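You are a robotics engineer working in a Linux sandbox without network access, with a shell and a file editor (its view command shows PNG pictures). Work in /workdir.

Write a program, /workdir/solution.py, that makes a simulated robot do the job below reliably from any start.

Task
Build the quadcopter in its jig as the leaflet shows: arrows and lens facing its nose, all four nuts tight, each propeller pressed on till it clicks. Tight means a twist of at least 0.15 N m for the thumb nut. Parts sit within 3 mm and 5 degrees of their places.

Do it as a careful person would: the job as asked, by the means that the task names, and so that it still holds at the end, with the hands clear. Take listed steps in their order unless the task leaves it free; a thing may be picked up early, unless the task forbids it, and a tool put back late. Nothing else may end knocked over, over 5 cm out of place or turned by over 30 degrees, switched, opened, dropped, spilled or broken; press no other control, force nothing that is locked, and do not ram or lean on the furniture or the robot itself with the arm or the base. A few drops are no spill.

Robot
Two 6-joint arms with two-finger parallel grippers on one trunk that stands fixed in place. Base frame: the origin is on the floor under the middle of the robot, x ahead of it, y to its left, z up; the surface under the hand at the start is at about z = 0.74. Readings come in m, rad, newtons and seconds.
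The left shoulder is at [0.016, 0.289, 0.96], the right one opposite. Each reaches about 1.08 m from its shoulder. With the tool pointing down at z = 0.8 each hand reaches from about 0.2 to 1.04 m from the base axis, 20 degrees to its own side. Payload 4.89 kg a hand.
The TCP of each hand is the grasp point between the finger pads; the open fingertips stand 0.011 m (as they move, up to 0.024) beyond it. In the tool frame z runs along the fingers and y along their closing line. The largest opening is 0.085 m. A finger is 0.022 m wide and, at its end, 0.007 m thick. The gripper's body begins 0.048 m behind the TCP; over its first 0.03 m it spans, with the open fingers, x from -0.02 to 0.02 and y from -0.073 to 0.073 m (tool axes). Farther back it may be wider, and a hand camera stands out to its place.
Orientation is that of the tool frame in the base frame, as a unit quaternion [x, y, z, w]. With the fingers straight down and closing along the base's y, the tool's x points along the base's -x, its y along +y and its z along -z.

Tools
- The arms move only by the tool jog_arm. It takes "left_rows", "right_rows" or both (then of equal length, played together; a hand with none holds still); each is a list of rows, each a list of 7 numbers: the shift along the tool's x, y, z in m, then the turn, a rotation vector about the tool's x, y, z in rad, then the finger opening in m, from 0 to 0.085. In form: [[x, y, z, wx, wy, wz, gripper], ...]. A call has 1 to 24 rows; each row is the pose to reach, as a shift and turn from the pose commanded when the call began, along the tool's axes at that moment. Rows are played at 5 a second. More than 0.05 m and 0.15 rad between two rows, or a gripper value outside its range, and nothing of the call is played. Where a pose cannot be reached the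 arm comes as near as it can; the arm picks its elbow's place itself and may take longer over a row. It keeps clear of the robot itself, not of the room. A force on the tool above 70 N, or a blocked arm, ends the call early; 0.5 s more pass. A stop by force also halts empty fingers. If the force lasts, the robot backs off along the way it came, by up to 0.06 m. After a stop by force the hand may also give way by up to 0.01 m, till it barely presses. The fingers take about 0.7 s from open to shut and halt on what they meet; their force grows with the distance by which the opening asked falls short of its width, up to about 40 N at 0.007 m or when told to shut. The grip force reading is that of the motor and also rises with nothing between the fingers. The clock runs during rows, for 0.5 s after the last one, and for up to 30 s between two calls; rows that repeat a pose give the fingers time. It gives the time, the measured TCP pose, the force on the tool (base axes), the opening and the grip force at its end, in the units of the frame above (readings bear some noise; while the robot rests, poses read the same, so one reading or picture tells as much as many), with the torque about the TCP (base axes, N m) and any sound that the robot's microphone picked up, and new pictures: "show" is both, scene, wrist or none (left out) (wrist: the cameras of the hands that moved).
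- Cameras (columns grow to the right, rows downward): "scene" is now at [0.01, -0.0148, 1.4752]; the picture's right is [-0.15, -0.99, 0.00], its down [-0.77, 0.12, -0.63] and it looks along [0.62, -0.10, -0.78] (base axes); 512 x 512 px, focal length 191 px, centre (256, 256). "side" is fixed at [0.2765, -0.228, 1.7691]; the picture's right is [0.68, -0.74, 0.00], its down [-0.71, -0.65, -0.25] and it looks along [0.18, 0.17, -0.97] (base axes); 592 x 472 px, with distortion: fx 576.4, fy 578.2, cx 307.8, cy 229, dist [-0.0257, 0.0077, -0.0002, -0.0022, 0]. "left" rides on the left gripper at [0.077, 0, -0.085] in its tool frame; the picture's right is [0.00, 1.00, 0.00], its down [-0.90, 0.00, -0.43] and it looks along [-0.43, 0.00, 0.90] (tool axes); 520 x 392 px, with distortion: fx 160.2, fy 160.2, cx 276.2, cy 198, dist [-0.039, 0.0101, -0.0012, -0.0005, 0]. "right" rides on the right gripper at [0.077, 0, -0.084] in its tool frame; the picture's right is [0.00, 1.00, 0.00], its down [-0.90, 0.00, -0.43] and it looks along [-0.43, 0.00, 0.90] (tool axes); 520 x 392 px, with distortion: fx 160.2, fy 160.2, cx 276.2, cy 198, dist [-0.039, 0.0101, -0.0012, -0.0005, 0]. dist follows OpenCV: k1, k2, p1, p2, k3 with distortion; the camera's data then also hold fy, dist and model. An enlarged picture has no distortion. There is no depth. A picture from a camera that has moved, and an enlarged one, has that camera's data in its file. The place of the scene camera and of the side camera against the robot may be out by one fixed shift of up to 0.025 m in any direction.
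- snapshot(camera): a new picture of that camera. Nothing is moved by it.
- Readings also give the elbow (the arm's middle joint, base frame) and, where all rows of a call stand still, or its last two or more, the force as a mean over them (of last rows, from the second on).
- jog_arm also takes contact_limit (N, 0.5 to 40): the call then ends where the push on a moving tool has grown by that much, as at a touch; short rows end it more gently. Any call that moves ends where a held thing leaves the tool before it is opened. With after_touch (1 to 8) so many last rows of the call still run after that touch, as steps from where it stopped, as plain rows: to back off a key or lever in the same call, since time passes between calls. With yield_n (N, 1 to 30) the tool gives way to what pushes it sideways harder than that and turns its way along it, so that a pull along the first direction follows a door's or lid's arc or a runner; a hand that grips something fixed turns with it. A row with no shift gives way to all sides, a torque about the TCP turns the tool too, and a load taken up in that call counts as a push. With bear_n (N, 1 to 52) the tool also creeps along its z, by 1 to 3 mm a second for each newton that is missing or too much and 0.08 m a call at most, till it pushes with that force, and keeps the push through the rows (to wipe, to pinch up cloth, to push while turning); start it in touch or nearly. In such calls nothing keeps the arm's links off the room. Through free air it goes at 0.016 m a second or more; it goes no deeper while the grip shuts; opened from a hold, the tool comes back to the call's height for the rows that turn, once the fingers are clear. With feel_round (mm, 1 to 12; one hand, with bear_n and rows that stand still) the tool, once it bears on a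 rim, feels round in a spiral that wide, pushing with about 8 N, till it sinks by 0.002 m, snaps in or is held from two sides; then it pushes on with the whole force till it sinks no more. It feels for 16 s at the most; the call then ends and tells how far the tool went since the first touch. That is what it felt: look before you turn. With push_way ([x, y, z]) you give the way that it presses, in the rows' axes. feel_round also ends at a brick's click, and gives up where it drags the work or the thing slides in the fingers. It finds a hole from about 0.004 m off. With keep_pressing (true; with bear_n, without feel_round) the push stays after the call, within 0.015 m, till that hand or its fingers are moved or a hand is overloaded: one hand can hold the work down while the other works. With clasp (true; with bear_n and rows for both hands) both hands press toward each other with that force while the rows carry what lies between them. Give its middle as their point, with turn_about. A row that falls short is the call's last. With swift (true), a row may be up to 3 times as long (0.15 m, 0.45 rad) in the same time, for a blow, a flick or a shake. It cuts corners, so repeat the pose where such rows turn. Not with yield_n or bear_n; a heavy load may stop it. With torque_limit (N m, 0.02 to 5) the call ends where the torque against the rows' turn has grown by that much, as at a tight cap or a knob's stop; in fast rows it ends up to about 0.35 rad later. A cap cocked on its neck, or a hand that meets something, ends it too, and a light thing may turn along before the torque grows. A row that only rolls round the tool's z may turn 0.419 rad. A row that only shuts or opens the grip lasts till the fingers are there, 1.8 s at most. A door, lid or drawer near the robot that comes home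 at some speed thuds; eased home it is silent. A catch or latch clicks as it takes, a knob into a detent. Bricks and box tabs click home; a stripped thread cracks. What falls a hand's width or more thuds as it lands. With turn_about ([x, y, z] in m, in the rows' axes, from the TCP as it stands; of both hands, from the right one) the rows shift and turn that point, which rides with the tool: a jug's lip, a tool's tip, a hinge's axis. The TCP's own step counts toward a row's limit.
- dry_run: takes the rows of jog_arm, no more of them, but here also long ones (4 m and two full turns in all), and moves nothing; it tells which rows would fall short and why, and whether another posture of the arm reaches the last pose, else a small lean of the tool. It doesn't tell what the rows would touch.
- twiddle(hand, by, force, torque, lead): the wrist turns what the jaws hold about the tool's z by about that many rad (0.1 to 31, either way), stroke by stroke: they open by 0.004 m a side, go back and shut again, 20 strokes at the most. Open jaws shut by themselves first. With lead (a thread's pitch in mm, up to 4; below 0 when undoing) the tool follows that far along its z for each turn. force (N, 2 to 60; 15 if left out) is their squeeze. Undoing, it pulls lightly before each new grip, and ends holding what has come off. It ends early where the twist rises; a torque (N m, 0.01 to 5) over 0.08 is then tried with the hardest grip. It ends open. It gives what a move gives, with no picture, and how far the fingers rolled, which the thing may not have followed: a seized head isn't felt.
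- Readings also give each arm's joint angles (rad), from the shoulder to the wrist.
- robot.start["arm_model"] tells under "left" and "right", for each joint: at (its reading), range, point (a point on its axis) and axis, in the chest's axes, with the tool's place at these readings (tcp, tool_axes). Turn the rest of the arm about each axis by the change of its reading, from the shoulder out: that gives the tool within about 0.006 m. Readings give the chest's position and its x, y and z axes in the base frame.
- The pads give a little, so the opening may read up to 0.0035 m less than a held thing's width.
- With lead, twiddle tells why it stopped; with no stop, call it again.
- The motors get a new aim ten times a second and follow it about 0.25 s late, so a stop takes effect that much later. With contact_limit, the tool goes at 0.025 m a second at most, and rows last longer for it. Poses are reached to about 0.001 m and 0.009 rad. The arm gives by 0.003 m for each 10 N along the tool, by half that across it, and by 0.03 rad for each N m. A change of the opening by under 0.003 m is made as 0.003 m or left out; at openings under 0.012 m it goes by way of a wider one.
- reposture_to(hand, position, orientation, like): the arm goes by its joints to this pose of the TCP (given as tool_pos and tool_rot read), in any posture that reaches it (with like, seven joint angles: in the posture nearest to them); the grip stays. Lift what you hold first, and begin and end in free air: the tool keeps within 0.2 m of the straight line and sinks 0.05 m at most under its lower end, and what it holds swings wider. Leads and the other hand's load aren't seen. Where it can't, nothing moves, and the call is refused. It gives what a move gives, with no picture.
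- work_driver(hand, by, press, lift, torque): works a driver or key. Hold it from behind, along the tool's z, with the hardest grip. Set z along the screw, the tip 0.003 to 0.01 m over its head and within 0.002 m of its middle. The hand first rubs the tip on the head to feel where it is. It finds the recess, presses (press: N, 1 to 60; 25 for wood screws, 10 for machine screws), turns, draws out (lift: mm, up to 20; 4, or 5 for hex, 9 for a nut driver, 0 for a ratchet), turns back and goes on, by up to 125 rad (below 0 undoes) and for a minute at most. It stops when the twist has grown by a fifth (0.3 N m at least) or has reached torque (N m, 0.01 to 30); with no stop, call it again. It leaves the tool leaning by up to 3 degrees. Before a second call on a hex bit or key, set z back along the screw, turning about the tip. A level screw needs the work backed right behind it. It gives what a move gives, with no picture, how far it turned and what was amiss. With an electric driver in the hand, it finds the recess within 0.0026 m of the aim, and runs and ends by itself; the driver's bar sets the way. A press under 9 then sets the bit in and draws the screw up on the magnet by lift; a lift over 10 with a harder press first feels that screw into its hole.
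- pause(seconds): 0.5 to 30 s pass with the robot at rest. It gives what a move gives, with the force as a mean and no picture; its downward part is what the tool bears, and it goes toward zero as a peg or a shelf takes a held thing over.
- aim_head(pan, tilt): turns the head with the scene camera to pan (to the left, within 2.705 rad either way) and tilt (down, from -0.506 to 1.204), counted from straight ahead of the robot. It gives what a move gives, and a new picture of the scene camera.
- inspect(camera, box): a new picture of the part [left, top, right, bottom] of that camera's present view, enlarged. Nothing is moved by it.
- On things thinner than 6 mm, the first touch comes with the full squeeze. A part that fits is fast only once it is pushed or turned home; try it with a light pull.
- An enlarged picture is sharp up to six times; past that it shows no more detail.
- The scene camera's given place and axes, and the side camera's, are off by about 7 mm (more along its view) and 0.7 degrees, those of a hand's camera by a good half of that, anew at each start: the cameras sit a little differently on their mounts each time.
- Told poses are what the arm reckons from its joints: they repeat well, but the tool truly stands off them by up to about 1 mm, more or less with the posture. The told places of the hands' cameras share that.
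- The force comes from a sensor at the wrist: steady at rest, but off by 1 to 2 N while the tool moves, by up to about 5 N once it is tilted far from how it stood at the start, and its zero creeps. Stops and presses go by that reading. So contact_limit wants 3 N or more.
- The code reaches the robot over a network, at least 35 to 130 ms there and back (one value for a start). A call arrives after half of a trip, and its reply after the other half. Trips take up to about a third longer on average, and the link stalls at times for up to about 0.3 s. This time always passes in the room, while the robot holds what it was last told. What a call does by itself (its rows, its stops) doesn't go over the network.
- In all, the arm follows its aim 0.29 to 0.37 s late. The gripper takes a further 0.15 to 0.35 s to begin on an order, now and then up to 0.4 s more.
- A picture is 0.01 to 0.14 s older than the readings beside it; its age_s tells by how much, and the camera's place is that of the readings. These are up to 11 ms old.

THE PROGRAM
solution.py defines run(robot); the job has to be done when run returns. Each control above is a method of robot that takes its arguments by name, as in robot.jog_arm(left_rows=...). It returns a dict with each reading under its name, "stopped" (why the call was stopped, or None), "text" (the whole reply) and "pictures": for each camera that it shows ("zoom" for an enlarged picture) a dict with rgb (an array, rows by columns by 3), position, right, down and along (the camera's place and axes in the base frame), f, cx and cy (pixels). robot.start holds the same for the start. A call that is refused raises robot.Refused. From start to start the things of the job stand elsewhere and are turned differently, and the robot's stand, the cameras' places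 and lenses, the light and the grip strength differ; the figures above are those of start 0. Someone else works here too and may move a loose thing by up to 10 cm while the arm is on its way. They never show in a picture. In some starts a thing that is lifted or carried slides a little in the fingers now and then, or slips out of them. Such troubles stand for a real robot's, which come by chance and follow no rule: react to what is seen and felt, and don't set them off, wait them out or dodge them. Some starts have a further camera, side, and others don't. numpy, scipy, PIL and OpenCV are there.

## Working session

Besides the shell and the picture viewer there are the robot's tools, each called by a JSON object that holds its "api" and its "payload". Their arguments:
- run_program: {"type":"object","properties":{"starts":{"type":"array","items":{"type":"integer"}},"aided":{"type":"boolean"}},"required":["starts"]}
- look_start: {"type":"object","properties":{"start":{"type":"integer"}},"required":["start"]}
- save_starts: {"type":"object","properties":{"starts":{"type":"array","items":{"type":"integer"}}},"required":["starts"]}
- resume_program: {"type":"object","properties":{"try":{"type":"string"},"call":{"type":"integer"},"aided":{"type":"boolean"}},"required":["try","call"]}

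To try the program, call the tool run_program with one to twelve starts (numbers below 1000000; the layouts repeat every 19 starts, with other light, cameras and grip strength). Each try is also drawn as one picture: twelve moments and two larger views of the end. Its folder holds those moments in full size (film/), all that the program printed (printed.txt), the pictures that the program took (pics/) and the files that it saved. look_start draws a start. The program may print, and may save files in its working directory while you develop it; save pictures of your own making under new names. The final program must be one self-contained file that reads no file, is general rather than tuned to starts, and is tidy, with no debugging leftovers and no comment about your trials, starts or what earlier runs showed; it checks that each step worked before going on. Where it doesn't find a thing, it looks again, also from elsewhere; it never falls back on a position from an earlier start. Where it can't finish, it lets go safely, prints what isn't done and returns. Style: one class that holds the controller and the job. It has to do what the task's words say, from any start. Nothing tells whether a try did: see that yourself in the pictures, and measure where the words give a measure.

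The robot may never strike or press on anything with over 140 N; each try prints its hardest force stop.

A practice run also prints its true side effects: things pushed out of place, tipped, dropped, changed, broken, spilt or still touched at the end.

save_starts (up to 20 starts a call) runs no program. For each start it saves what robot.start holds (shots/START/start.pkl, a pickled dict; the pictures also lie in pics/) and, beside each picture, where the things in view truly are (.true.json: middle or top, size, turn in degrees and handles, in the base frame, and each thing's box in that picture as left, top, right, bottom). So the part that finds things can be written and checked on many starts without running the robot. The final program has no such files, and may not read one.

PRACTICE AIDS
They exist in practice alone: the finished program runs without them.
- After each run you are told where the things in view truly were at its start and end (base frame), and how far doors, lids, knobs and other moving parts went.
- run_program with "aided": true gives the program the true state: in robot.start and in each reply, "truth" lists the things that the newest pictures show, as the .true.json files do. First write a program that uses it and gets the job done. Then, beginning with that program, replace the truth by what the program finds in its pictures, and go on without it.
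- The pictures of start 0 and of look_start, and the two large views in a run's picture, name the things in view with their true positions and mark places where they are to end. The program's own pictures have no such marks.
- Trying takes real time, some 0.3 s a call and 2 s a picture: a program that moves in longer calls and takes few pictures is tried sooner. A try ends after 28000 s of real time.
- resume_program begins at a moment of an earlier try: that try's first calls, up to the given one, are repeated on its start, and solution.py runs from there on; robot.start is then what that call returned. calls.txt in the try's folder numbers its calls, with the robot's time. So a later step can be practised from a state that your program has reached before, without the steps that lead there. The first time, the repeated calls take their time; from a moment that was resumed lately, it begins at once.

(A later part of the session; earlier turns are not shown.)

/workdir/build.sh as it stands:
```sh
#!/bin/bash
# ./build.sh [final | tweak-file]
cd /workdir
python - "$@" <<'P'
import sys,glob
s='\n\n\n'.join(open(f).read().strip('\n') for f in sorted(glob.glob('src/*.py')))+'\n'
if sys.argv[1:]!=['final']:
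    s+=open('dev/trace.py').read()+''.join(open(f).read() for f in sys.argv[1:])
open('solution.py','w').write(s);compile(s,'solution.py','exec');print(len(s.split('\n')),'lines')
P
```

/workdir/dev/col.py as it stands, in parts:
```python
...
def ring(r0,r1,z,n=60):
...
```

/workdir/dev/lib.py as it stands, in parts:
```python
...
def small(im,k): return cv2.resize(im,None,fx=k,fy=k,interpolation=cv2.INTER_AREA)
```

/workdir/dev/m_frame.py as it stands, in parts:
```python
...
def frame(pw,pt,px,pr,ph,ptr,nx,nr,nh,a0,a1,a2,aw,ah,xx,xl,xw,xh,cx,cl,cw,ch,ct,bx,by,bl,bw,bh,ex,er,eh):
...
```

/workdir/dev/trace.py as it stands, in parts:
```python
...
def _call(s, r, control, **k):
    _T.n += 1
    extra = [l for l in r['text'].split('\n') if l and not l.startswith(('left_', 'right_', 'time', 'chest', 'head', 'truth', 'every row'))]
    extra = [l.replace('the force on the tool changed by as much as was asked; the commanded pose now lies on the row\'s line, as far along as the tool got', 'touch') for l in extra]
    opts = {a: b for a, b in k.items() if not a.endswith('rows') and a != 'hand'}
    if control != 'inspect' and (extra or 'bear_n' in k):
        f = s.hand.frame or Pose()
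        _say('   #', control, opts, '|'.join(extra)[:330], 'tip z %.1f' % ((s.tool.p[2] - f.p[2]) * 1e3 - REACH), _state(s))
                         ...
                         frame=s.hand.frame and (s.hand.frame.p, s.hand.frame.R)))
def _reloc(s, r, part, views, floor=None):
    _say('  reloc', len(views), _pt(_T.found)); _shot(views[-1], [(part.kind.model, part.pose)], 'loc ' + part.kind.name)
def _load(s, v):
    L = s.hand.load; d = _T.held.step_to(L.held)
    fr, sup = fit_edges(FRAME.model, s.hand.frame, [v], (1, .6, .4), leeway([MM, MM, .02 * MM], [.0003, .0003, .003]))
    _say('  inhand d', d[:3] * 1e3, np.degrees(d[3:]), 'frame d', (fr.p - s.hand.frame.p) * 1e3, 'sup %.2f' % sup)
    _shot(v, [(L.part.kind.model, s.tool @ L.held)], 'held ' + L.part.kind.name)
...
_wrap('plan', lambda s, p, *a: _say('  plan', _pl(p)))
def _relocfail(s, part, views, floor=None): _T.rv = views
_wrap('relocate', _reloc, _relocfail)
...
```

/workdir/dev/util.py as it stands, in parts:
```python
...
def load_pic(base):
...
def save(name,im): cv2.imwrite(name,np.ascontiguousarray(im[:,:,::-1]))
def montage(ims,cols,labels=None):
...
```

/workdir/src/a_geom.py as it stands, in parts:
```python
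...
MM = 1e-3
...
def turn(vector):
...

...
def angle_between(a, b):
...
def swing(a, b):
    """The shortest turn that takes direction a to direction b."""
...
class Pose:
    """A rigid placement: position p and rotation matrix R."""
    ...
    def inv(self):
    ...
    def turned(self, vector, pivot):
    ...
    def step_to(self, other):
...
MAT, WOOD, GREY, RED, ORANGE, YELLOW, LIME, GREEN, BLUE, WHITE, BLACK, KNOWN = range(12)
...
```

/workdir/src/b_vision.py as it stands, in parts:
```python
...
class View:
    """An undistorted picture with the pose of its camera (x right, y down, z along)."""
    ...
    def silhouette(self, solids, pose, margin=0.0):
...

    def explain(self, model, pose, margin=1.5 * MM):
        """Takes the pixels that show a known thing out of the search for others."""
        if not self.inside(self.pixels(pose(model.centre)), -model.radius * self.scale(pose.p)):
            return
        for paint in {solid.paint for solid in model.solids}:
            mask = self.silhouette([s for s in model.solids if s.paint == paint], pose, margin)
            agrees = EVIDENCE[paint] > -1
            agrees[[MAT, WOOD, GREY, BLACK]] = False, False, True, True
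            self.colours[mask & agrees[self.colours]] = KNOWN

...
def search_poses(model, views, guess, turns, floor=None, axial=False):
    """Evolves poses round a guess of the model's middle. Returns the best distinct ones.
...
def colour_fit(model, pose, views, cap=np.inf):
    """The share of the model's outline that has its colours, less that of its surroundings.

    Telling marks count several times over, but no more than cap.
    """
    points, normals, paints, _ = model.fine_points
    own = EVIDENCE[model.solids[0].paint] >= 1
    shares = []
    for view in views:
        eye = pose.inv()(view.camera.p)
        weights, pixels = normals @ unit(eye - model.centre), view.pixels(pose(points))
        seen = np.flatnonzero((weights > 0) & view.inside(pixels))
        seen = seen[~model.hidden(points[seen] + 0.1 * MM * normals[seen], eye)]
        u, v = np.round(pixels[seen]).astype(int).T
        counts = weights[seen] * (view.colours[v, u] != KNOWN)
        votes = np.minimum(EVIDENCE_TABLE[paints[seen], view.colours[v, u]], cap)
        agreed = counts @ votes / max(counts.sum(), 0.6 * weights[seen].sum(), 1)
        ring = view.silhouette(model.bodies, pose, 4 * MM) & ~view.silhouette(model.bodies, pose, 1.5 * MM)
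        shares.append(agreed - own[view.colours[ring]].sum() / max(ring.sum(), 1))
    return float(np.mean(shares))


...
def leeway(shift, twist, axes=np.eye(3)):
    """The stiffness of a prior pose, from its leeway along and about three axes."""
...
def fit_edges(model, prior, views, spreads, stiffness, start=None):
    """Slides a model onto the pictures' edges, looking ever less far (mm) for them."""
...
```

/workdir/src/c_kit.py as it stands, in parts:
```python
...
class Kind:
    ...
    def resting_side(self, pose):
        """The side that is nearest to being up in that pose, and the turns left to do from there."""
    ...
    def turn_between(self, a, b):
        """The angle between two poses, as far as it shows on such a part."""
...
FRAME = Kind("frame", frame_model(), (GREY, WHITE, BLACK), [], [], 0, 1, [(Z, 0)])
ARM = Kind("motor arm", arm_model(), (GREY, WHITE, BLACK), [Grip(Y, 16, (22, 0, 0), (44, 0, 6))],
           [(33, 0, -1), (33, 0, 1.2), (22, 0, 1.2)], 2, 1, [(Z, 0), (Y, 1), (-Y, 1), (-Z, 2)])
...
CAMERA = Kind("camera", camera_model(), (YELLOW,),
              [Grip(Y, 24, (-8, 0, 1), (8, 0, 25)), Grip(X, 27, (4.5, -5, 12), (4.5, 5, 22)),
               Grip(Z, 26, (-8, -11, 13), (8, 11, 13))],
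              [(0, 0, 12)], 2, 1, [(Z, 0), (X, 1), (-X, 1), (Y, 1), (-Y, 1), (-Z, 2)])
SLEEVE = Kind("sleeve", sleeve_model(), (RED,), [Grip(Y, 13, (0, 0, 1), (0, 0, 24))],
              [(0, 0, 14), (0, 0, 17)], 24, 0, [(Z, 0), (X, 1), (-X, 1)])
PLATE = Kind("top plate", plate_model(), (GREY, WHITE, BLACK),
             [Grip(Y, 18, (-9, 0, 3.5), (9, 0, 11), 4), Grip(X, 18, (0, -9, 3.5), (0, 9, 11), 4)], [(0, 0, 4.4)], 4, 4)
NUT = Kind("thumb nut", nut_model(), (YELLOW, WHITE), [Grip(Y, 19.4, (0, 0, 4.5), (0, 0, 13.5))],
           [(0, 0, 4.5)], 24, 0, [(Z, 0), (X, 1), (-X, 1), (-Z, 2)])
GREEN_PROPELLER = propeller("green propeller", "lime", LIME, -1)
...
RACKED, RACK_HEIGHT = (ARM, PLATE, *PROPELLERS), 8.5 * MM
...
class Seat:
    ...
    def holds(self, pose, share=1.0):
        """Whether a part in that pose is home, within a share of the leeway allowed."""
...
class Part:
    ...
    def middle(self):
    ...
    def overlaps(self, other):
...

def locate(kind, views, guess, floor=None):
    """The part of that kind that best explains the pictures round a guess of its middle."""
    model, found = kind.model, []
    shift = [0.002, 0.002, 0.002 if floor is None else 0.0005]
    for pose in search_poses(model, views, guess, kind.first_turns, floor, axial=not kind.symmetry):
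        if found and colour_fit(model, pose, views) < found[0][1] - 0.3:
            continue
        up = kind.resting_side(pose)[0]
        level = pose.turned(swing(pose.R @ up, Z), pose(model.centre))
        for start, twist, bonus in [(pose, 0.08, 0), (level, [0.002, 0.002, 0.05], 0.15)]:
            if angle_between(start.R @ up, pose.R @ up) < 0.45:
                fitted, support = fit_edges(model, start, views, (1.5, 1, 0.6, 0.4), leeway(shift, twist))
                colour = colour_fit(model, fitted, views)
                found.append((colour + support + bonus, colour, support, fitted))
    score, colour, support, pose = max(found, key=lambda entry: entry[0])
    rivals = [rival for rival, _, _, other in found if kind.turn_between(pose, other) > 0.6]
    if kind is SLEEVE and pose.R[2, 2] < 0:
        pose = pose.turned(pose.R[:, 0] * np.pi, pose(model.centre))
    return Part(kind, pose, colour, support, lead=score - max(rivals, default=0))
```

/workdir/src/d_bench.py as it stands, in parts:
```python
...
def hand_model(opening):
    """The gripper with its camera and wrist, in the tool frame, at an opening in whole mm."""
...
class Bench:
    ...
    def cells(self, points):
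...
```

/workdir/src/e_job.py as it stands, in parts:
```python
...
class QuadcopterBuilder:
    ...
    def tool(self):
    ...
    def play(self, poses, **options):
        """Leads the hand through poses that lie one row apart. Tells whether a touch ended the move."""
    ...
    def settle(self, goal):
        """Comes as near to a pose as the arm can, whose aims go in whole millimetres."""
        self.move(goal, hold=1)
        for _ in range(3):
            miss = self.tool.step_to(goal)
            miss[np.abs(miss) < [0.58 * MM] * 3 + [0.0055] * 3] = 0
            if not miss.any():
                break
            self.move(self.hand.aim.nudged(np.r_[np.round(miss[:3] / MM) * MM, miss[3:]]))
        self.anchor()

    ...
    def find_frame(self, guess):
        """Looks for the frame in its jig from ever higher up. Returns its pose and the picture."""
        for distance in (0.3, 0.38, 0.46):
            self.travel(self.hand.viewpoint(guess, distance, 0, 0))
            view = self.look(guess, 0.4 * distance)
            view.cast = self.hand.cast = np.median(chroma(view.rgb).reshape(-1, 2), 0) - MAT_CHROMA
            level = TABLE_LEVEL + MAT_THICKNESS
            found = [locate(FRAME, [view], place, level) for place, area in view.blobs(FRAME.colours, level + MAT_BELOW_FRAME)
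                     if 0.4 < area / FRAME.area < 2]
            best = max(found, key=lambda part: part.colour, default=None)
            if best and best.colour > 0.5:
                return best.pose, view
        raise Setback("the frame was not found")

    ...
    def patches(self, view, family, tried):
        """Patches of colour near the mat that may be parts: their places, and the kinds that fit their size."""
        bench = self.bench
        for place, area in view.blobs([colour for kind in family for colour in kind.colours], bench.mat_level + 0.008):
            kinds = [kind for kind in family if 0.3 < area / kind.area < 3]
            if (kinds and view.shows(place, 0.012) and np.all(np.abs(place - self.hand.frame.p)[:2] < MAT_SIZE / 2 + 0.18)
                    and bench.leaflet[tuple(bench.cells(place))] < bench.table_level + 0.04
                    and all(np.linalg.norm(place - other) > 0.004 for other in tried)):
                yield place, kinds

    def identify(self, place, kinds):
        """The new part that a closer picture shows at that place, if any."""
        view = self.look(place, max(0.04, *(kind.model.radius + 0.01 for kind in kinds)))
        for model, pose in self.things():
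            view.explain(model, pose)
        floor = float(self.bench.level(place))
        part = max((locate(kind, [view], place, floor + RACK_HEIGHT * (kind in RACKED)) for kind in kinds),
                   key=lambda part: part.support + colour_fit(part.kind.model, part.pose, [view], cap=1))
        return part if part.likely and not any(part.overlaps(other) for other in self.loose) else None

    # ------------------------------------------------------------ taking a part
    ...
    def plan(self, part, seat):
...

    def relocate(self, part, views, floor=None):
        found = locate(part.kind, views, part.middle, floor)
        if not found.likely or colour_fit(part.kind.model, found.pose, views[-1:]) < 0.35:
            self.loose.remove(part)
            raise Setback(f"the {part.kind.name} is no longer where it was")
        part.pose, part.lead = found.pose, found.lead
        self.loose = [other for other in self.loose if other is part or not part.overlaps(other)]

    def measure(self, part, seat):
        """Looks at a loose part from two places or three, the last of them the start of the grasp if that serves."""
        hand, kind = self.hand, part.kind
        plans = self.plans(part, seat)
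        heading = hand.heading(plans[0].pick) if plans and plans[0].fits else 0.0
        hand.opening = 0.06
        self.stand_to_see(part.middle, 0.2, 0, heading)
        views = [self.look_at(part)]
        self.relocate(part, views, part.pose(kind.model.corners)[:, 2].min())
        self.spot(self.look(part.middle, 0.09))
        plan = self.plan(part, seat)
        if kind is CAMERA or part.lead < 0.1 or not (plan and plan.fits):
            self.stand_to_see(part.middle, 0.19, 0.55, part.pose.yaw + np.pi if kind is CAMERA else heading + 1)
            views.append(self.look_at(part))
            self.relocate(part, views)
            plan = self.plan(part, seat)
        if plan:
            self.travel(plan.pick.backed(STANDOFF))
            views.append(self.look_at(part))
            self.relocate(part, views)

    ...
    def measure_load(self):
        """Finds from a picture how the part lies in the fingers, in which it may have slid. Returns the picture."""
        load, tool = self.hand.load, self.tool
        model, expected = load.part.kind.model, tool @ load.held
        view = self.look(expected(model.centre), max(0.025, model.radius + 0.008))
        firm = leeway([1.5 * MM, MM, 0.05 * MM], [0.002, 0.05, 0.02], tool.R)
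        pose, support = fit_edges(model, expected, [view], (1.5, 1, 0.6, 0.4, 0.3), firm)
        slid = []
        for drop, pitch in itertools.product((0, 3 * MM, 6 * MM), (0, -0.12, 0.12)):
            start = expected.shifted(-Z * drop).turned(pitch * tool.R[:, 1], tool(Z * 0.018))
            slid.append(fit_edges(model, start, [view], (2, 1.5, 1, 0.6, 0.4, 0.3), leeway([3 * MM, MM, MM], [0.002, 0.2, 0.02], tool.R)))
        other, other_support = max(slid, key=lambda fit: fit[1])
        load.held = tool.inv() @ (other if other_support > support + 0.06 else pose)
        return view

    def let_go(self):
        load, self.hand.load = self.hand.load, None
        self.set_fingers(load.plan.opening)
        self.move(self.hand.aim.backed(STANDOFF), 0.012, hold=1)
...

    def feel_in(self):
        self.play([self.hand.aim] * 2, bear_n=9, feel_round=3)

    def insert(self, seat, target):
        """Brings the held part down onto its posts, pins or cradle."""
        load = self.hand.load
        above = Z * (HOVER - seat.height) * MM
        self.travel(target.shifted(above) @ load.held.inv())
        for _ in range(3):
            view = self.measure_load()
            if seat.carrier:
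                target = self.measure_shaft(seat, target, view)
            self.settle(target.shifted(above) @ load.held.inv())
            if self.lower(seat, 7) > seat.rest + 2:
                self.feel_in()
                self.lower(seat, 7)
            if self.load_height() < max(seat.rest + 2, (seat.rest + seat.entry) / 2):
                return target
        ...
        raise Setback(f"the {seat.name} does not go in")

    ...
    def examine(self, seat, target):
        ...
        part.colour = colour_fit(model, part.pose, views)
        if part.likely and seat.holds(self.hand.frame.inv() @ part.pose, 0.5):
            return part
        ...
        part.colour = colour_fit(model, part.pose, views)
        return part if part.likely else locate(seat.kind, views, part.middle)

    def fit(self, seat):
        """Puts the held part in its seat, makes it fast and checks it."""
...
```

View /workdir/view/m.png

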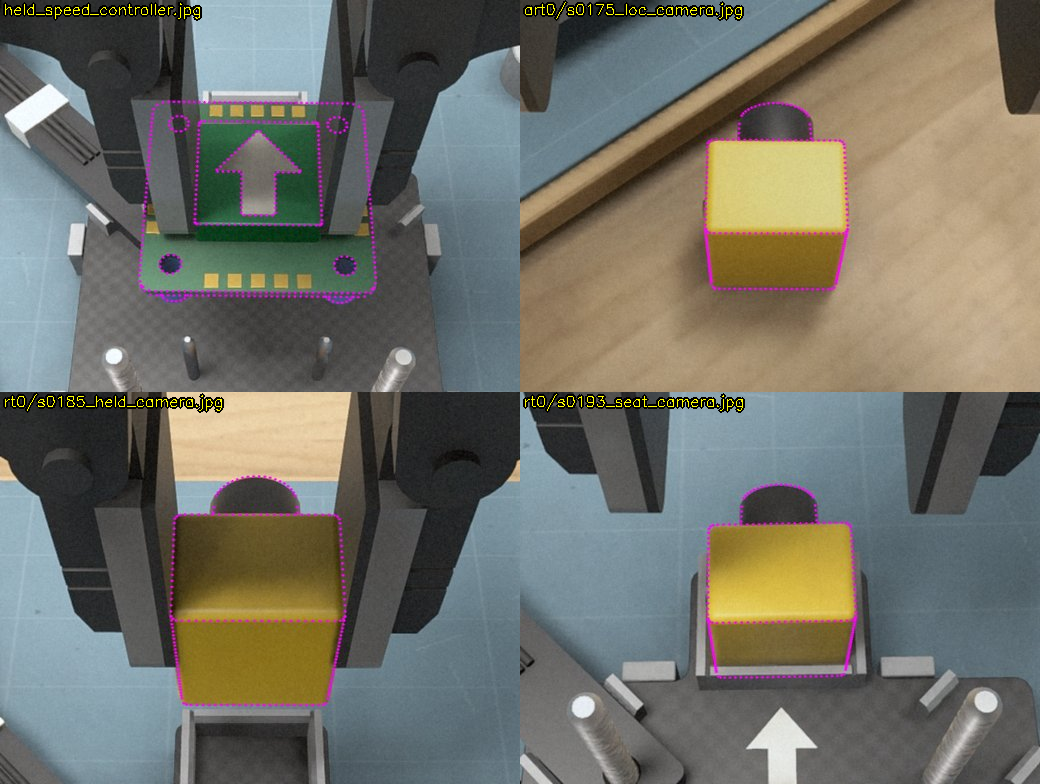

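```bash
cd /workdir; python - <<'P'
import re
def sub(f,a,b,n=1):
    s=open(f).read(); assert s.count(a)>=1,(f,a); open(f,'w').write(s.replace(a,b) if n==0 else s.replace(a,b,n))
s=open('src/c_kit.py').read()
i=s.index('def locate(')
s=s[:i]+'''def locate(kind, views, guess, floors, known=()):
    """The part of that kind that best explains the pictures round a guess of its middle.

    It is sought resting at each height in floors (None: at any height), and in the known poses.
    """
    model, stereo = kind.model, len(views) > 1
    starts = [pose for floor in floors
              for pose in search_poses(model, views, guess, kind.first_turns, floor, axial=not kind.symmetry)]
    colours = [colour_fit(model, pose, views) for pose in starts]
    best = starts[np.argmax(colours)]
    starts = [pose for pose, colour in zip(starts, colours) if colour > max(colours) - 0.3]
    found = []
    for pose in [*starts, best.turned(best.R[:, 0] * np.pi, best(model.centre)), *known]:
        up, turns_left = kind.resting_side(pose)
        level = pose.turned(swing(pose.R @ up, Z), pose(model.centre))
        for start, twist, bonus in [(pose, 0.08, 0), (level, [0.002, 0.002, 0.05], 0.15 if stereo or turns_left else 0.27)]:
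            if angle_between(start.R @ up, pose.R @ up) < 0.45:
                fitted, support = fit_edges(model, start, views, (1.5, 1, 0.6, 0.4),
                                            leeway([2 * MM, 2 * MM, 2 * MM if stereo else 0.5 * MM], twist))
                colour = colour_fit(model, fitted, views)
                found.append((colour + support + bonus, colour, support, fitted))
    score, colour, support, pose = max(found, key=lambda entry: entry[0])
    rivals = [rival for rival, _, _, other in found if kind.turn_between(pose, other) > 0.6]
    if kind is SLEEVE and pose.R[2, 2] < 0:
        pose = pose.turned(pose.R[:, 0] * np.pi, pose(model.centre))
    if not kind.symmetry:
        pose = Pose(pose.p, turn(swing(Z, pose.R[:, 2])))
    return Part(kind, pose, colour, support, lead=score - max(rivals, default=0))
'''
open('src/c_kit.py','w').write(s)
J='src/e_job.py'
sub(J,'locate(FRAME, [view], place, level)','locate(FRAME, [view], place, [level])')
sub(J,'''        floor = float(self.bench.level(place))
        part = max((locate(kind, [view], place, floor + RACK_HEIGHT * (kind in RACKED)) for kind in kinds),
                   key=lambda part: part.support + colour_fit(part.kind.model, part.pose, [view], cap=1))
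        return part if part.likely and not any(part.overlaps(other) for other in self.loose) else None
''','''        part = max((locate(kind, [view], place, self.floors(kind, place)) for kind in kinds),
                   key=lambda part: part.support + colour_fit(part.kind.model, part.pose, [view], cap=1))
        round_it = view.colours[view.ring(part.kind.model.bodies, part.pose, 3 * MM, 12 * MM)]
        on_bench = np.isin(round_it, (MAT, WOOD, BLACK, KNOWN)).mean() > 0.55
        return part if part.likely and on_bench and not any(part.overlaps(other) for other in self.loose) else None

    def floors(self, kind, place):
        """The heights at which a part of that kind may rest there."""
        level = float(self.bench.level(place))
        return [level + RACK_HEIGHT, level] if kind in RACKED else [level]
''')
sub('src/b_vision.py','''    def explain(self''','''    def ring(self, solids, pose, inner, outer):
        return self.silhouette(solids, pose, outer) & ~self.silhouette(solids, pose, inner)

    def explain(self''')
sub('src/b_vision.py','view.silhouette(model.bodies, pose, 4 * MM) & ~view.silhouette(model.bodies, pose, 1.5 * MM)','view.ring(model.bodies, pose, 1.5 * MM, 4 * MM)')
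sub(J,'''    def relocate(self, part, views, floor=None):
        found = locate(part.kind, views, part.middle, floor)
''','''    def relocate(self, part, views):
        floors = [part.pose(part.kind.model.corners)[:, 2].min()] + [None] * (len(views) > 1)
        found = locate(part.kind, views, part.middle, floors, [part.pose])
''')
sub(J,'self.relocate(part, views, part.pose(kind.model.corners)[:, 2].min())','self.relocate(part, views)')
sub(J,'if kind is CAMERA or part.lead < 0.1 or not (plan and plan.fits):','if kind is CAMERA or part.lead < 0.1 or part.pose.R[2, 2] < 0.98 or not plan:')
sub(J,'''        other, other_support = max(slid, key=lambda fit: fit[1])
        load.held = tool.inv() @ (other if other_support > support + 0.06 else pose)
        return view
''','''        other, other_support = max(slid, key=lambda fit: fit[1])
        step = pose.step_to(other)
        if other_support > support + 0.06 and (np.linalg.norm(step[:3]) > 2 * MM or np.linalg.norm(step[3:]) > 0.06):
            pose = other
        load.held = tool.inv() @ pose
        return view
''')
sub(J,'''    def feel_in(self):
        self.play([self.hand.aim] * 2, bear_n=9, feel_round=3)

''','')
sub(J,'''        for _ in range(3):
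            view = self.measure_load()''','''        for spiral in (2, 3, 4):
            view = self.measure_load()''')
sub(J,'self.feel_in()','self.play([self.hand.aim] * 2, bear_n=9, feel_round=spiral)')
sub(J,'seat.holds(self.hand.frame.inv() @ part.pose, 0.5)','seat.holds(self.hand.frame.inv() @ part.pose, 0.65)')
sub(J,'locate(seat.kind, views, part.middle)','locate(seat.kind, views, part.middle, [None])')
T='dev/trace.py'
sub(T,"'truth', 'every row'))]","'truth', 'every row')) and 'joints allow a turn' not in l]")
sub(T,"def _reloc(s, r, part, views, floor=None)","def _reloc(s, r, part, views)")
sub(T,"def _relocfail(s, part, views, floor=None)","def _relocfail(s, part, views)")
sub(T,"'frame d', (fr.p - s.hand.frame.p) * 1e3, 'sup %.2f' % sup)","'frame d', (fr.p - s.hand.frame.p) * 1e3, 'sup %.2f' % sup,\n         'own c%.2f s%.2f' % (colour_fit(L.part.kind.model, s.tool @ L.held, [v]), fit_edges(L.part.kind.model, s.tool @ L.held, [v], (.4,), leeway(1e-5, 1e-5))[1]))")
P
cat > dev/rv.py <<'P'
"""views of a run: V=load('011_start0'); V[n] -> View, with .tool .frame"""
from lib import *
from util import load_pic
def load(run):
    d=f'/workdir/runs/{run}';meta=pickle.load(open(d+'/views.pkl','rb'));pics=sorted(glob.glob(d+'/pics/*_zoom.json'),key=lambda f:int(f.split('/')[-1].split('_')[0]))
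    assert len(meta)==len(pics),(len(meta),len(pics))
    class V(dict):
        def __missing__(s,n):
            m,f=[(m,f) for m,f in zip(meta,pics) if m['n']==n][0]
            v=View(load_pic(f[:-5]),Pose(*m['mount']),m['cast']);v.tool=Pose(*m['tool']);v.frame=m['frame'] and Pose(*m['frame']);v.width=m['width'];v.hand=m['hand']
            fingers=hand_model(round(v.width/MM));v.blockers=[(fingers,v.tool)];v.behind_hand=v.silhouette(fingers.solids,v.tool,MM)
            return v
    return V()
def pt(p,f):
    q=f.inv()@p.pose
    return '%s %s tilt %.1f yaw %.1f c%.2f s%.2f l%.2f'%(p.kind.name,q.p*1e3,np.degrees(angle_between(q.R[:,2],Z)),np.degrees(q.yaw),p.colour,p.support,p.lead)
P
cat > /tmp/t1.py <<'P'
import sys;sys.path.insert(0,'/workdir/dev')
from rv import *
V=load('010_start0')
for a,b,x in((195,199,-37),(209,214,-77),(224,228,-37)):
    A,B=V[a],V[b];f=A.frame;t=time.time()
    p=locate(GREEN_PROPELLER,[A],f([x*MM,-.256,.003]),[f.p[2]-.005,f.p[2]-.0135]);print(pt(p,f),time.time()-t);t=time.time()
    p=locate(GREEN_PROPELLER,[A,B],p.middle,[p.pose(p.kind.model.corners)[:,2].min(),None],[p.pose]);print(pt(p,f),time.time()-t)
A=V[166];p=locate(CAMERA,[A],A.frame([.1827,-.2704,-.014]),[A.frame.p[2]-.0275]);print(pt(p,A.frame))
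V=load('010_start22')
for n,k,g,fl in((26,NUT,[-23,-82.5,-6],-13.5),(96,NUT,[-8,-142,-6],-13.5),(98,CAMERA,[91,133,0],-13.5),(64,ARM,[0,254,0],-5),(37,CAMERA,[298,-114,-5],-27.5),(41,ARM,[284,-60,-5],-19),(68,PLATE,[295,-141,-5],-19)):
    A=V[n];p=locate(k,[A],A.frame(np.array(g)*MM),[A.frame.p[2]+fl*MM]);r=A.colours[A.ring(k.model.bodies,p.pose,3*MM,12*MM)];print(pt(p,A.frame),np.isin(r,(MAT,WOOD,BLACK,KNOWN)).mean())
P
python /tmp/t1.py
```

```text
green propeller [ -37.14 -256.03   -4.36] tilt 0.1 yaw -89.7 c0.96 s0.32 l0.41 0.6101193428039551
green propeller [ -37.09 -256.04   -4.71] tilt 0.1 yaw -89.8 c0.97 s0.38 l0.40 1.0834565162658691
green propeller [ -76.71 -255.92   -4.12] tilt 0.1 yaw 90.3 c0.96 s0.33 l0.43 0.49220728874206543
green propeller [ -76.88 -255.93   -4.87] tilt 0.1 yaw -89.7 c0.97 s0.37 l0.39 1.0475058555603027
green propeller [ -36.98 -255.98   -4.43] tilt 0.1 yaw 90.3 c0.96 s0.32 l0.41 0.48554158210754395
green propeller [ -36.96 -255.93   -4.97] tilt 0.1 yaw -89.8 c0.97 s0.38 l0.39 0.9943554401397705
camera [ 182.72 -270.39    0.29] tilt 179.9 yaw 141.9 c1.49 s0.54 l0.01
thumb nut [-23.99 -82.68 -12.61] tilt 0.0 yaw 0.2 c0.93 s0.57 l0.21 1.0
thumb nut [  -8.42 -142.29  -13.6 ] tilt 0.0 yaw 0.2 c0.93 s0.65 l0.28 1.0
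camera [ 91.48 133.53 -12.55] tilt 0.0 yaw -63.5 c1.57 s0.48 l0.01 0.9896634467482927
motor arm [ -5.14 298.92  -5.22] tilt 0.1 yaw -89.9 c0.70 s0.51 l0.61 0.9976233183856502
camera [ 298.18 -108.46   -0.48] tilt 180.0 yaw 179.8 c0.72 s0.19 l0.13 0.2615368977434438
motor arm [ 278.58 -108.26  -14.67] tilt 40.8 yaw 142.2 c0.83 s0.34 l0.05 0.46078805615642365
top plate [ 309.64 -133.89    6.8 ] tilt 139.9 yaw 173.9 c0.54 s0.27 l0.01 0.8520122633704803
```

```bash
cd /workdir; cat > /tmp/t1.py <<'P'
import sys;sys.path.insert(0,'/workdir/dev')
from rv import *
V=load('010_start22')
ims=[]
for n in (34,66,68):
    v=V[n];ims+=[v.rgb[::-1,::-1],PAL[v.colours][::-1,::-1]]
save('view/m.png',montage([small(i,.8) for i in ims],2))
P
python /tmp/t1.py
```

```text
(no output)
```

View /workdir/view/m.png

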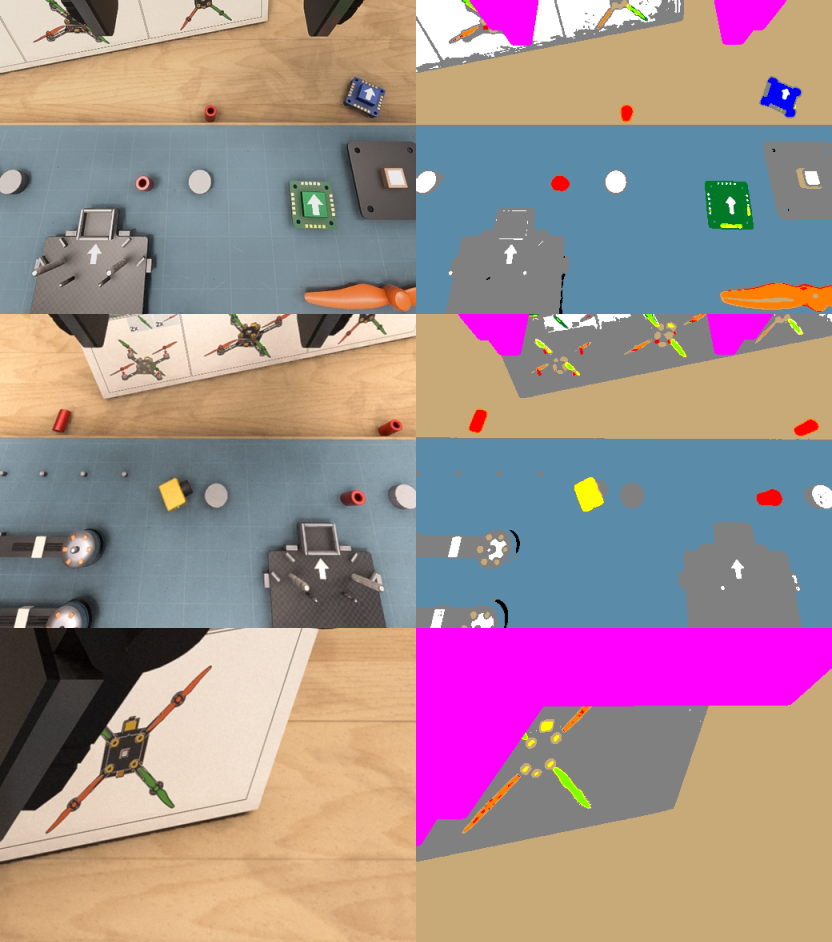

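```bash
cd /workdir; cat > dev/ed.py <<'P'
J='/workdir/src/e_job.py';K='/workdir/src/c_kit.py';B='/workdir/src/d_bench.py';V='/workdir/src/b_vision.py';G='/workdir/src/a_geom.py';T='/workdir/dev/trace.py'
def sub(f,a,b,n=1):
    s=open(f).read(); assert s.count(a)>=1,(f,a); assert n==0 or s.count(a)==1,('ambiguous',a); open(f,'w').write(s.replace(a,b))
P
python - <<'P'
import sys;sys.path.insert(0,'dev')
from ed import *
sub(J,"and bench.leaflet[tuple(bench.cells(place))] < bench.table_level + 0.04","and not bench.leaflet[tuple(bench.cells(place))]")
sub(J,"part.pose, 3 * MM, 12 * MM)]","part.pose, 3 * MM, 12 * MM) & ~view.behind_hand]")
sub(J,"np.isin(round_it, (MAT, WOOD, BLACK, KNOWN)).mean() > 0.55","np.isin(round_it, (MAT, WOOD, BLACK, KNOWN)).sum() > 0.55 * len(round_it)")
P
./build.sh
```

```text
1860 lines
```

{"api": "run_program", "payload": {"starts": [38,39,40,41,42,43]}}

```text
start 38: the program ran to its end; ended at 1493 s after 557 calls; force stops 0; side effects: none; picture: runs/011_start38/film.png
truly, at the start (base frame, m): motor arm middle [0.402, 0.131, 0.778], turned -90.0 degrees; spacer sleeve middle [0.494, -0.04, 0.766], turned 149.0 degrees; motor arm middle [0.454, 0.131, 0.778], turned -90.0 degrees; spacer sleeve middle [0.694, 0.16, 0.752], turned -63.0 degrees; motor arm middle [0.506, 0.131, 0.778], turned -90.0 degrees; spacer sleeve middle [0.685, 0.001, 0.752], turned -56.0 degrees; motor arm middle [0.558, 0.131, 0.778], turned -90.0 degrees; spacer sleeve middle [0.683, 0.072, 0.752], turned 150.0 degrees; speed controller middle [0.407, -0.262, 0.761], turned -73.0 degrees; flight controller middle [0.634, -0.19, 0.762], turned 38.0 degrees; flight camera middle [0.688, -0.388, 0.753], turned 52.0 degrees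; top plate middle [0.605, -0.4, 0.767], turned -90.0 degrees; thumb nut middle [0.336, -0.241, 0.747], turned -122.0 degrees; push-on propeller middle [0.392, -0.376, 0.77], turned -90.0 degrees; thumb nut middle [0.471, 0.039, 0.761], turned -77.0 degrees; push-on propeller middle [0.432, -0.376, 0.77], turned -90.0 degrees
truly, at the end (base frame, m): motor arm middle [0.449, -0.058, 0.784], turned 135.0 degrees; spacer sleeve middle [0.537, -0.094, 0.786], turned 157.0 degrees; motor arm middle [0.449, -0.182, 0.784], turned -135.0 degrees; spacer sleeve middle [0.483, -0.093, 0.786], turned -78.0 degrees; motor arm middle [0.572, -0.058, 0.784], turned 46.0 degrees; spacer sleeve middle [0.537, -0.147, 0.786], turned -89.0 degrees; motor arm middle [0.572, -0.183, 0.784], turned -46.0 degrees; spacer sleeve middle [0.483, -0.147, 0.786], turned -172.0 degrees; speed controller middle [0.51, -0.12, 0.774], turned -91.0 degrees; flight controller middle [0.51, -0.12, 0.784], turned -91.0 degrees; flight camera middle [0.571, -0.12, 0.78], turned -90.0 degrees; top plate middle [0.511, -0.12, 0.804], turned -90.0 degrees; thumb nut middle [0.483, -0.147, 0.808], turned -160.0 degrees; push-on propeller middle [0.393, -0.376, 0.77], turned -90.0 degrees; thumb nut middle [0.538, -0.093, 0.808], turned -114.0 degrees; push-on propeller middle [0.433, -0.376, 0.77], turned -90.0 degrees
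le "solution.py", line 1751, in <lambda>
    self.retry(lambda: self.advance(seat), 12, lambda: seat.pose)
                       ~~~~~~~~~~~~^^^^^^
  File "solution.py", line 1790, in g
    try: r = f(s, *a, **k)
             ~^^^^^^^^^^^^
  File "solution.py", line 1708, in advance
    self.fit(seat)
    ~~~~~~~~^^^^^^
  File "solution.py", line 1790, in g
    try: r = f(s, *a, **k)
             ~^^^^^^^^^^^^
  File "solution.py", line 1656, in fit
    self.loose += [part] * part.likely
                  ~~~~~~~^~~~~~~~~~~~~
TypeError: can't multiply sequence by non-int of type 'numpy.bool'

start 39: the program ran to its end; ended at 1339 s after 797 calls; force stops 0; side effects: none; picture: runs/011_start39/film.png
truly, at the start (base frame, m): motor arm middle [0.352, 0.231, 0.778], turned -90.0 degrees; spacer sleeve middle [0.292, 0.239, 0.752], turned 44.0 degrees; motor arm middle [0.404, 0.231, 0.778], turned -90.0 degrees; spacer sleeve middle [0.59, 0.144, 0.766], turned -21.0 degrees; motor arm middle [0.456, 0.231, 0.778], turned -90.0 degrees; spacer sleeve middle [0.553, -0.012, 0.766], turned -45.0 degrees; motor arm middle [0.508, 0.231, 0.778], turned -90.0 degrees; spacer sleeve middle [0.605, -0.141, 0.766], turned -69.0 degrees; speed controller middle [0.531, -0.396, 0.754], turned -138.0 degrees; flight controller middle [0.607, -0.074, 0.762], turned -77.0 degrees; flight camera middle [0.672, 0.056, 0.753], turned -58.0 degrees; top plate middle [0.555, -0.3, 0.767], turned -90.0 degrees; thumb nut middle [0.29, -0.279, 0.75], turned -89.0 degrees; push-on propeller middle [0.342, -0.276, 0.77], turned -90.0 degrees; thumb nut middle [0.379, 0.031, 0.761], turned 135.0 degrees; push-on propeller middle [0.382, -0.276, 0.77],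 turned -90.0 degrees
truly, at the end (base frame, m): motor arm middle [0.399, -0.082, 0.784], turned -134.0 degrees; spacer sleeve middle [0.433, 0.008, 0.786], turned 36.0 degrees; motor arm middle [0.522, -0.083, 0.784], turned -45.0 degrees; spacer sleeve middle [0.433, -0.046, 0.786], turned 9.0 degrees; motor arm middle [0.399, 0.042, 0.784], turned 134.0 degrees; spacer sleeve middle [0.487, 0.007, 0.785], turned -39.0 degrees; motor arm middle [0.522, 0.041, 0.784], turned 45.0 degrees; spacer sleeve middle [0.487, -0.048, 0.785], turned -114.0 degrees; speed controller middle [0.46, -0.02, 0.774], turned -90.0 degrees; flight controller middle [0.46, -0.02, 0.784], turned -90.0 degrees; flight camera middle [0.52, -0.02, 0.78], turned -91.0 degrees; top plate middle [0.461, -0.02, 0.803], turned -91.0 degrees; thumb nut middle [0.407, -0.157, 0.764], turned -87.0 degrees; push-on propeller middle [0.342, -0.276, 0.77], turned -90.0 degrees; thumb nut middle [0.472, 0.074, 0.761], turned 135.0 degrees; push-on propeller middle [0.382, -0.276, 0.77], turned -90.0 degrees
Setback: the part slipped out of the fingers
Setback: the camera is no longer where it was
Stopped: too many tries
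Not done: front right nut, rear right nut, rear left nut, front left propeller, front right propeller, rear right propeller, rear left propeller

start 40: the program ran to its end; ended at 1549 s after 590 calls; force stops 0; side effects: qd prop1 is still touched; picture: runs/011_start40/film.png
truly, at the start (base frame, m): motor arm middle [0.402, 0.281, 0.778], turned -90.0 degrees; spacer sleeve middle [0.587, 0.404, 0.752], turned -112.0 degrees; motor arm middle [0.454, 0.281, 0.778], turned -90.0 degrees; spacer sleeve middle [0.685, 0.268, 0.752], turned -88.0 degrees; motor arm middle [0.506, 0.281, 0.778], turned -90.0 degrees; spacer sleeve middle [0.676, 0.031, 0.752], turned 56.0 degrees; motor arm middle [0.558, 0.281, 0.778], turned -90.0 degrees; spacer sleeve middle [0.66, 0.192, 0.766], turned -152.0 degrees; speed controller middle [0.567, -0.066, 0.761], turned -146.0 degrees; flight controller middle [0.676, -0.115, 0.756], turned 140.0 degrees; flight camera middle [0.624, 0.065, 0.767], turned 75.0 degrees; top plate middle [0.605, -0.25, 0.767], turned -90.0 degrees; thumb nut middle [0.357, 0.336, 0.761], turned 150.0 degrees; push-on propeller middle [0.392, -0.226, 0.77], turned -90.0 degrees; thumb nut middle [0.339, -0.09, 0.747], turned 75.0 degrees; push-on propeller middle [0.432, -0.226, 0.77], turned -90.0 degrees
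truly, at the end (base frame, m): motor arm middle [0.447, 0.092, 0.784], turned 135.0 degrees; spacer sleeve middle [0.483, 0.057, 0.786], turned -142.0 degrees; motor arm middle [0.448, -0.031, 0.784], turned -135.0 degrees; spacer sleeve middle [0.483, 0.003, 0.786], turned -83.0 degrees; motor arm middle [0.571, 0.092, 0.784], turned 46.0 degrees; spacer sleeve middle [0.537, 0.057, 0.786], turned 99.0 degrees; motor arm middle [0.572, -0.031, 0.784], turned -44.0 degrees; spacer sleeve middle [0.536, 0.003, 0.786], turned -158.0 degrees; speed controller middle [0.51, 0.03, 0.774], turned -90.0 degrees; flight controller middle [0.51, 0.03, 0.784], turned -90.0 degrees; flight camera middle [0.57, 0.03, 0.78], turned -90.0 degrees; top plate middle [0.51, 0.03, 0.804], turned -90.0 degrees; thumb nut middle [0.483, 0.057, 0.808], turned 109.0 degrees; push-on propeller middle [0.392, -0.226, 0.77], turned -90.0 degrees; thumb nut middle [0.537, 0.003, 0.808], turned 38.0 degrees; push-on propeller middle [0.598, 0.123, 0.865], turned -136.0 degrees
Setback: the sleeve is no longer where it was
Setback: the arm fell short
Setback: the front left propeller does not go in
                   self.free_sites(load.part), self.hand.heading(self.hand.aim))[1])
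                                   ^^^^^^^^^^^^^^^^^^^^^^^^^^^^^^^^^^^^^^^^^^^^^^^^^^^^^^^^^^^^^
  File "solution.py", line 1105, in set_down
    return costs.min(), options[np.argmin(costs)][0]
           ~~~~~~~~~^^
    return umr_minimum(a, axis, None, out, keepdims, initial, where)
ValueError: zero-size array to reduction operation minimum which has no identity

start 41: the program ran to its end; ended at 934 s after 597 calls; force stops 0; side effects: none; picture: runs/011_start41/film.png
truly, at the start (base frame, m): motor arm middle [0.402, 0.181, 0.778], turned -90.0 degrees; spacer sleeve middle [0.563, 0.287, 0.752], turned -28.0 degrees; motor arm middle [0.454, 0.181, 0.778], turned -90.0 degrees; spacer sleeve middle [0.683, 0.201, 0.746], turned -97.0 degrees; motor arm middle [0.506, 0.181, 0.778], turned -90.0 degrees; spacer sleeve middle [0.6, -0.109, 0.766], turned -83.0 degrees; motor arm middle [0.558, 0.181, 0.778], turned -90.0 degrees; spacer sleeve middle [0.674, -0.173, 0.752], turned 62.0 degrees; speed controller middle [0.582, -0.27, 0.761], turned -92.0 degrees; flight controller middle [0.697, -0.356, 0.748], turned -119.0 degrees; flight camera middle [0.604, 0.059, 0.767], turned -153.0 degrees; top plate middle [0.605, -0.35, 0.767], turned -90.0 degrees; thumb nut middle [0.437, -0.181, 0.761], turned 73.0 degrees; push-on propeller middle [0.392, -0.326, 0.77], turned -90.0 degrees; thumb nut middle [0.372, -0.176, 0.761], turned -38.0 degrees; push-on propeller middle [0.432, -0.326, 0.77], turned -90.0 degrees
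truly, at the end (base frame, m): motor arm middle [0.449, -0.131, 0.784], turned -135.0 degrees; spacer sleeve middle [0.563, 0.287, 0.752], turned -28.0 degrees; motor arm middle [0.449, -0.008, 0.784], turned 135.0 degrees; spacer sleeve middle [0.571, 0.075, 0.76], turned -120.0 degrees; motor arm middle [0.572, -0.132, 0.784], turned -46.0 degrees; spacer sleeve middle [0.6, -0.109, 0.766], turned -83.0 degrees; motor arm middle [0.572, -0.007, 0.784], turned 45.0 degrees; spacer sleeve middle [0.674, -0.173, 0.752], turned 62.0 degrees; speed controller middle [0.51, -0.07, 0.774], turned -90.0 degrees; flight controller middle [0.51, -0.069, 0.784], turned -90.0 degrees; flight camera middle [0.57, -0.069, 0.78], turned -90.0 degrees; top plate middle [0.606, -0.35, 0.767], turned -90.0 degrees; thumb nut middle [0.494, -0.208, 0.761], turned 74.0 degrees; push-on propeller middle [0.392, -0.326, 0.77], turned -90.0 degrees; thumb nut middle [0.372, -0.176, 0.761], turned -38.0 degrees; push-on propeller middle [0.432, -0.326, 0.77], turned -90.0 degrees
Setback: the camera is no longer where it was
Setback: the part slipped out of the fingers
Stopped: too many tries
Not done: front left sleeve, front right sleeve, rear right sleeve, rear left sleeve, top plate, front left nut, front right nut, rear right nut, rear left nut, front left propeller, front right propeller, rear right propeller, rear left propeller

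start 42: the program ran to its end; ended at 1604 s after 695 calls; force stops 0; side effects: none; picture: runs/011_start42/film.png
truly, at the start (base frame, m): motor arm middle [0.352, 0.131, 0.778], turned -90.0 degrees; spacer sleeve middle [0.602, 0.248, 0.752], turned -26.0 degrees; motor arm middle [0.404, 0.131, 0.778], turned -90.0 degrees; spacer sleeve middle [0.611, -0.021, 0.766], turned 175.0 degrees; motor arm middle [0.456, 0.131, 0.778], turned -90.0 degrees; spacer sleeve middle [0.573, 0.003, 0.766], turned -142.0 degrees; motor arm middle [0.508, 0.131, 0.778], turned -90.0 degrees; spacer sleeve middle [0.63, -0.258, 0.752], turned 17.0 degrees; speed controller middle [0.5, -0.255, 0.761], turned 97.0 degrees; flight controller middle [0.613, -0.185, 0.762], turned 130.0 degrees; flight camera middle [0.665, 0.155, 0.753], turned -23.0 degrees; top plate middle [0.555, -0.4, 0.767], turned -90.0 degrees; thumb nut middle [0.379, -0.165, 0.761], turned 36.0 degrees; push-on propeller middle [0.342, -0.376, 0.77], turned -90.0 degrees; thumb nut middle [0.357, 0.002, 0.761], turned 168.0 degrees; push-on propeller middle [0.382, -0.376, 0.77], turned -90.0 degrees
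truly, at the end (base frame, m): motor arm middle [0.397, -0.18, 0.784], turned -136.0 degrees; spacer sleeve middle [0.432, -0.147, 0.786], turned -11.0 degrees; motor arm middle [0.521, -0.182, 0.784], turned -45.0 degrees; spacer sleeve middle [0.486, -0.147, 0.786], turned 174.0 degrees; motor arm middle [0.522, -0.059, 0.784], turned 45.0 degrees; spacer sleeve middle [0.487, -0.094, 0.786], turned -127.0 degrees; motor arm middle [0.399, -0.058, 0.784], turned 135.0 degrees; spacer sleeve middle [0.433, -0.092, 0.786], turned -6.0 degrees; speed controller middle [0.46, -0.12, 0.774], turned -91.0 degrees; flight controller middle [0.46, -0.12, 0.784], turned -91.0 degrees; flight camera middle [0.52, -0.121, 0.78], turned -91.0 degrees; top plate middle [0.46, -0.12, 0.804], turned -90.0 degrees; thumb nut middle [0.487, -0.147, 0.808], turned 1.0 degrees; push-on propeller middle [0.342, -0.376, 0.77], turned -90.0 degrees; thumb nut middle [0.433, -0.147, 0.808], turned 135.0 degrees; push-on propeller middle [0.382, -0.376, 0.77], turned -90.0 degrees
Setback: the thumb nut was not gripped squarely
Setback: the top plate is no longer where it was
Setback: the fingers met something beside the thumb nut
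Setback: the fingers met something beside the thumb nut
Setback: the arm fell short
Setback: the fingers met something beside the thumb nut
Setback: the arm fell short
Setback: the arm fell short
Setback: the fingers met something beside the thumb nut
Setback: the fingers met something beside the thumb nut
Setback: the arm fell short
Setback: the fingers met something beside the thumb nut
Setback: the arm fell short
Setback: the arm fell short
Stopped: the arm fell short
Not done: rear left nut, front left propeller, front right propeller, rear right propeller, rear left propeller

start 43: the program ran to its end; ended at 1534 s after 606 calls; force stops 0; side effects: none; picture: runs/011_start43/film.png
truly, at the start (base frame, m): motor arm middle [0.352, 0.181, 0.778], turned -90.0 degrees; spacer sleeve middle [0.493, 0.006, 0.766], turned -135.0 degrees; motor arm middle [0.404, 0.181, 0.778], turned -90.0 degrees; spacer sleeve middle [0.594, -0.074, 0.766], turned 3.0 degrees; motor arm middle [0.456, 0.181, 0.778], turned -90.0 degrees; spacer sleeve middle [0.624, 0.239, 0.752], turned -112.0 degrees; motor arm middle [0.508, 0.181, 0.778], turned -90.0 degrees; spacer sleeve middle [0.608, 0.024, 0.766], turned -60.0 degrees; speed controller middle [0.507, -0.198, 0.761], turned 155.0 degrees; flight controller middle [0.661, -0.317, 0.748], turned -106.0 degrees; flight camera middle [0.596, -0.178, 0.767], turned -79.0 degrees; top plate middle [0.555, -0.35, 0.767], turned -90.0 degrees; thumb nut middle [0.397, 0.06, 0.761], turned 158.0 degrees; push-on propeller middle [0.342, -0.326, 0.77], turned -90.0 degrees; thumb nut middle [0.366, -0.098, 0.761], turned 100.0 degrees; push-on propeller middle [0.382, -0.326, 0.77], turned -90.0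 degrees
truly, at the end (base frame, m): motor arm middle [0.398, -0.009, 0.784], turned 136.0 degrees; spacer sleeve middle [0.488, -0.043, 0.786], turned -44.0 degrees; motor arm middle [0.398, -0.131, 0.784], turned -136.0 degrees; spacer sleeve middle [0.487, -0.097, 0.786], turned -40.0 degrees; motor arm middle [0.522, -0.131, 0.784], turned -44.0 degrees; spacer sleeve middle [0.433, -0.042, 0.786], turned -111.0 degrees; motor arm middle [0.522, -0.008, 0.784], turned 46.0 degrees; spacer sleeve middle [0.433, -0.097, 0.786], turned -61.0 degrees; speed controller middle [0.46, -0.07, 0.774], turned -90.0 degrees; flight controller middle [0.46, -0.07, 0.784], turned -90.0 degrees; flight camera middle [0.52, -0.07, 0.78], turned -90.0 degrees; top plate middle [0.461, -0.07, 0.804], turned -90.0 degrees; thumb nut middle [0.433, -0.043, 0.808], turned 76.0 degrees; push-on propeller middle [0.342, -0.326, 0.77], turned -90.0 degrees; thumb nut middle [0.487, -0.097, 0.808], turned 47.0 degrees; push-on propeller middle [0.368, -0.16, 0.802], turned -135.0 degrees
Setback: the part slipped out of the fingers
le "solution.py", line 1751, in <lambda>
    self.retry(lambda: self.advance(seat), 12, lambda: seat.pose)
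                       ~~~~~~~~~~~~^^^^^^
  File "solution.py", line 1790, in g
    try: r = f(s, *a, **k)
             ~^^^^^^^^^^^^
  File "solution.py", line 1708, in advance
    self.fit(seat)
    ~~~~~~~~^^^^^^
  File "solution.py", line 1790, in g
    try: r = f(s, *a, **k)
             ~^^^^^^^^^^^^
  File "solution.py", line 1656, in fit
    self.loose += [part] * part.likely
                  ~~~~~~~^~~~~~~~~~~~~
TypeError: can't multiply sequence by non-int of type 'numpy.bool'
```

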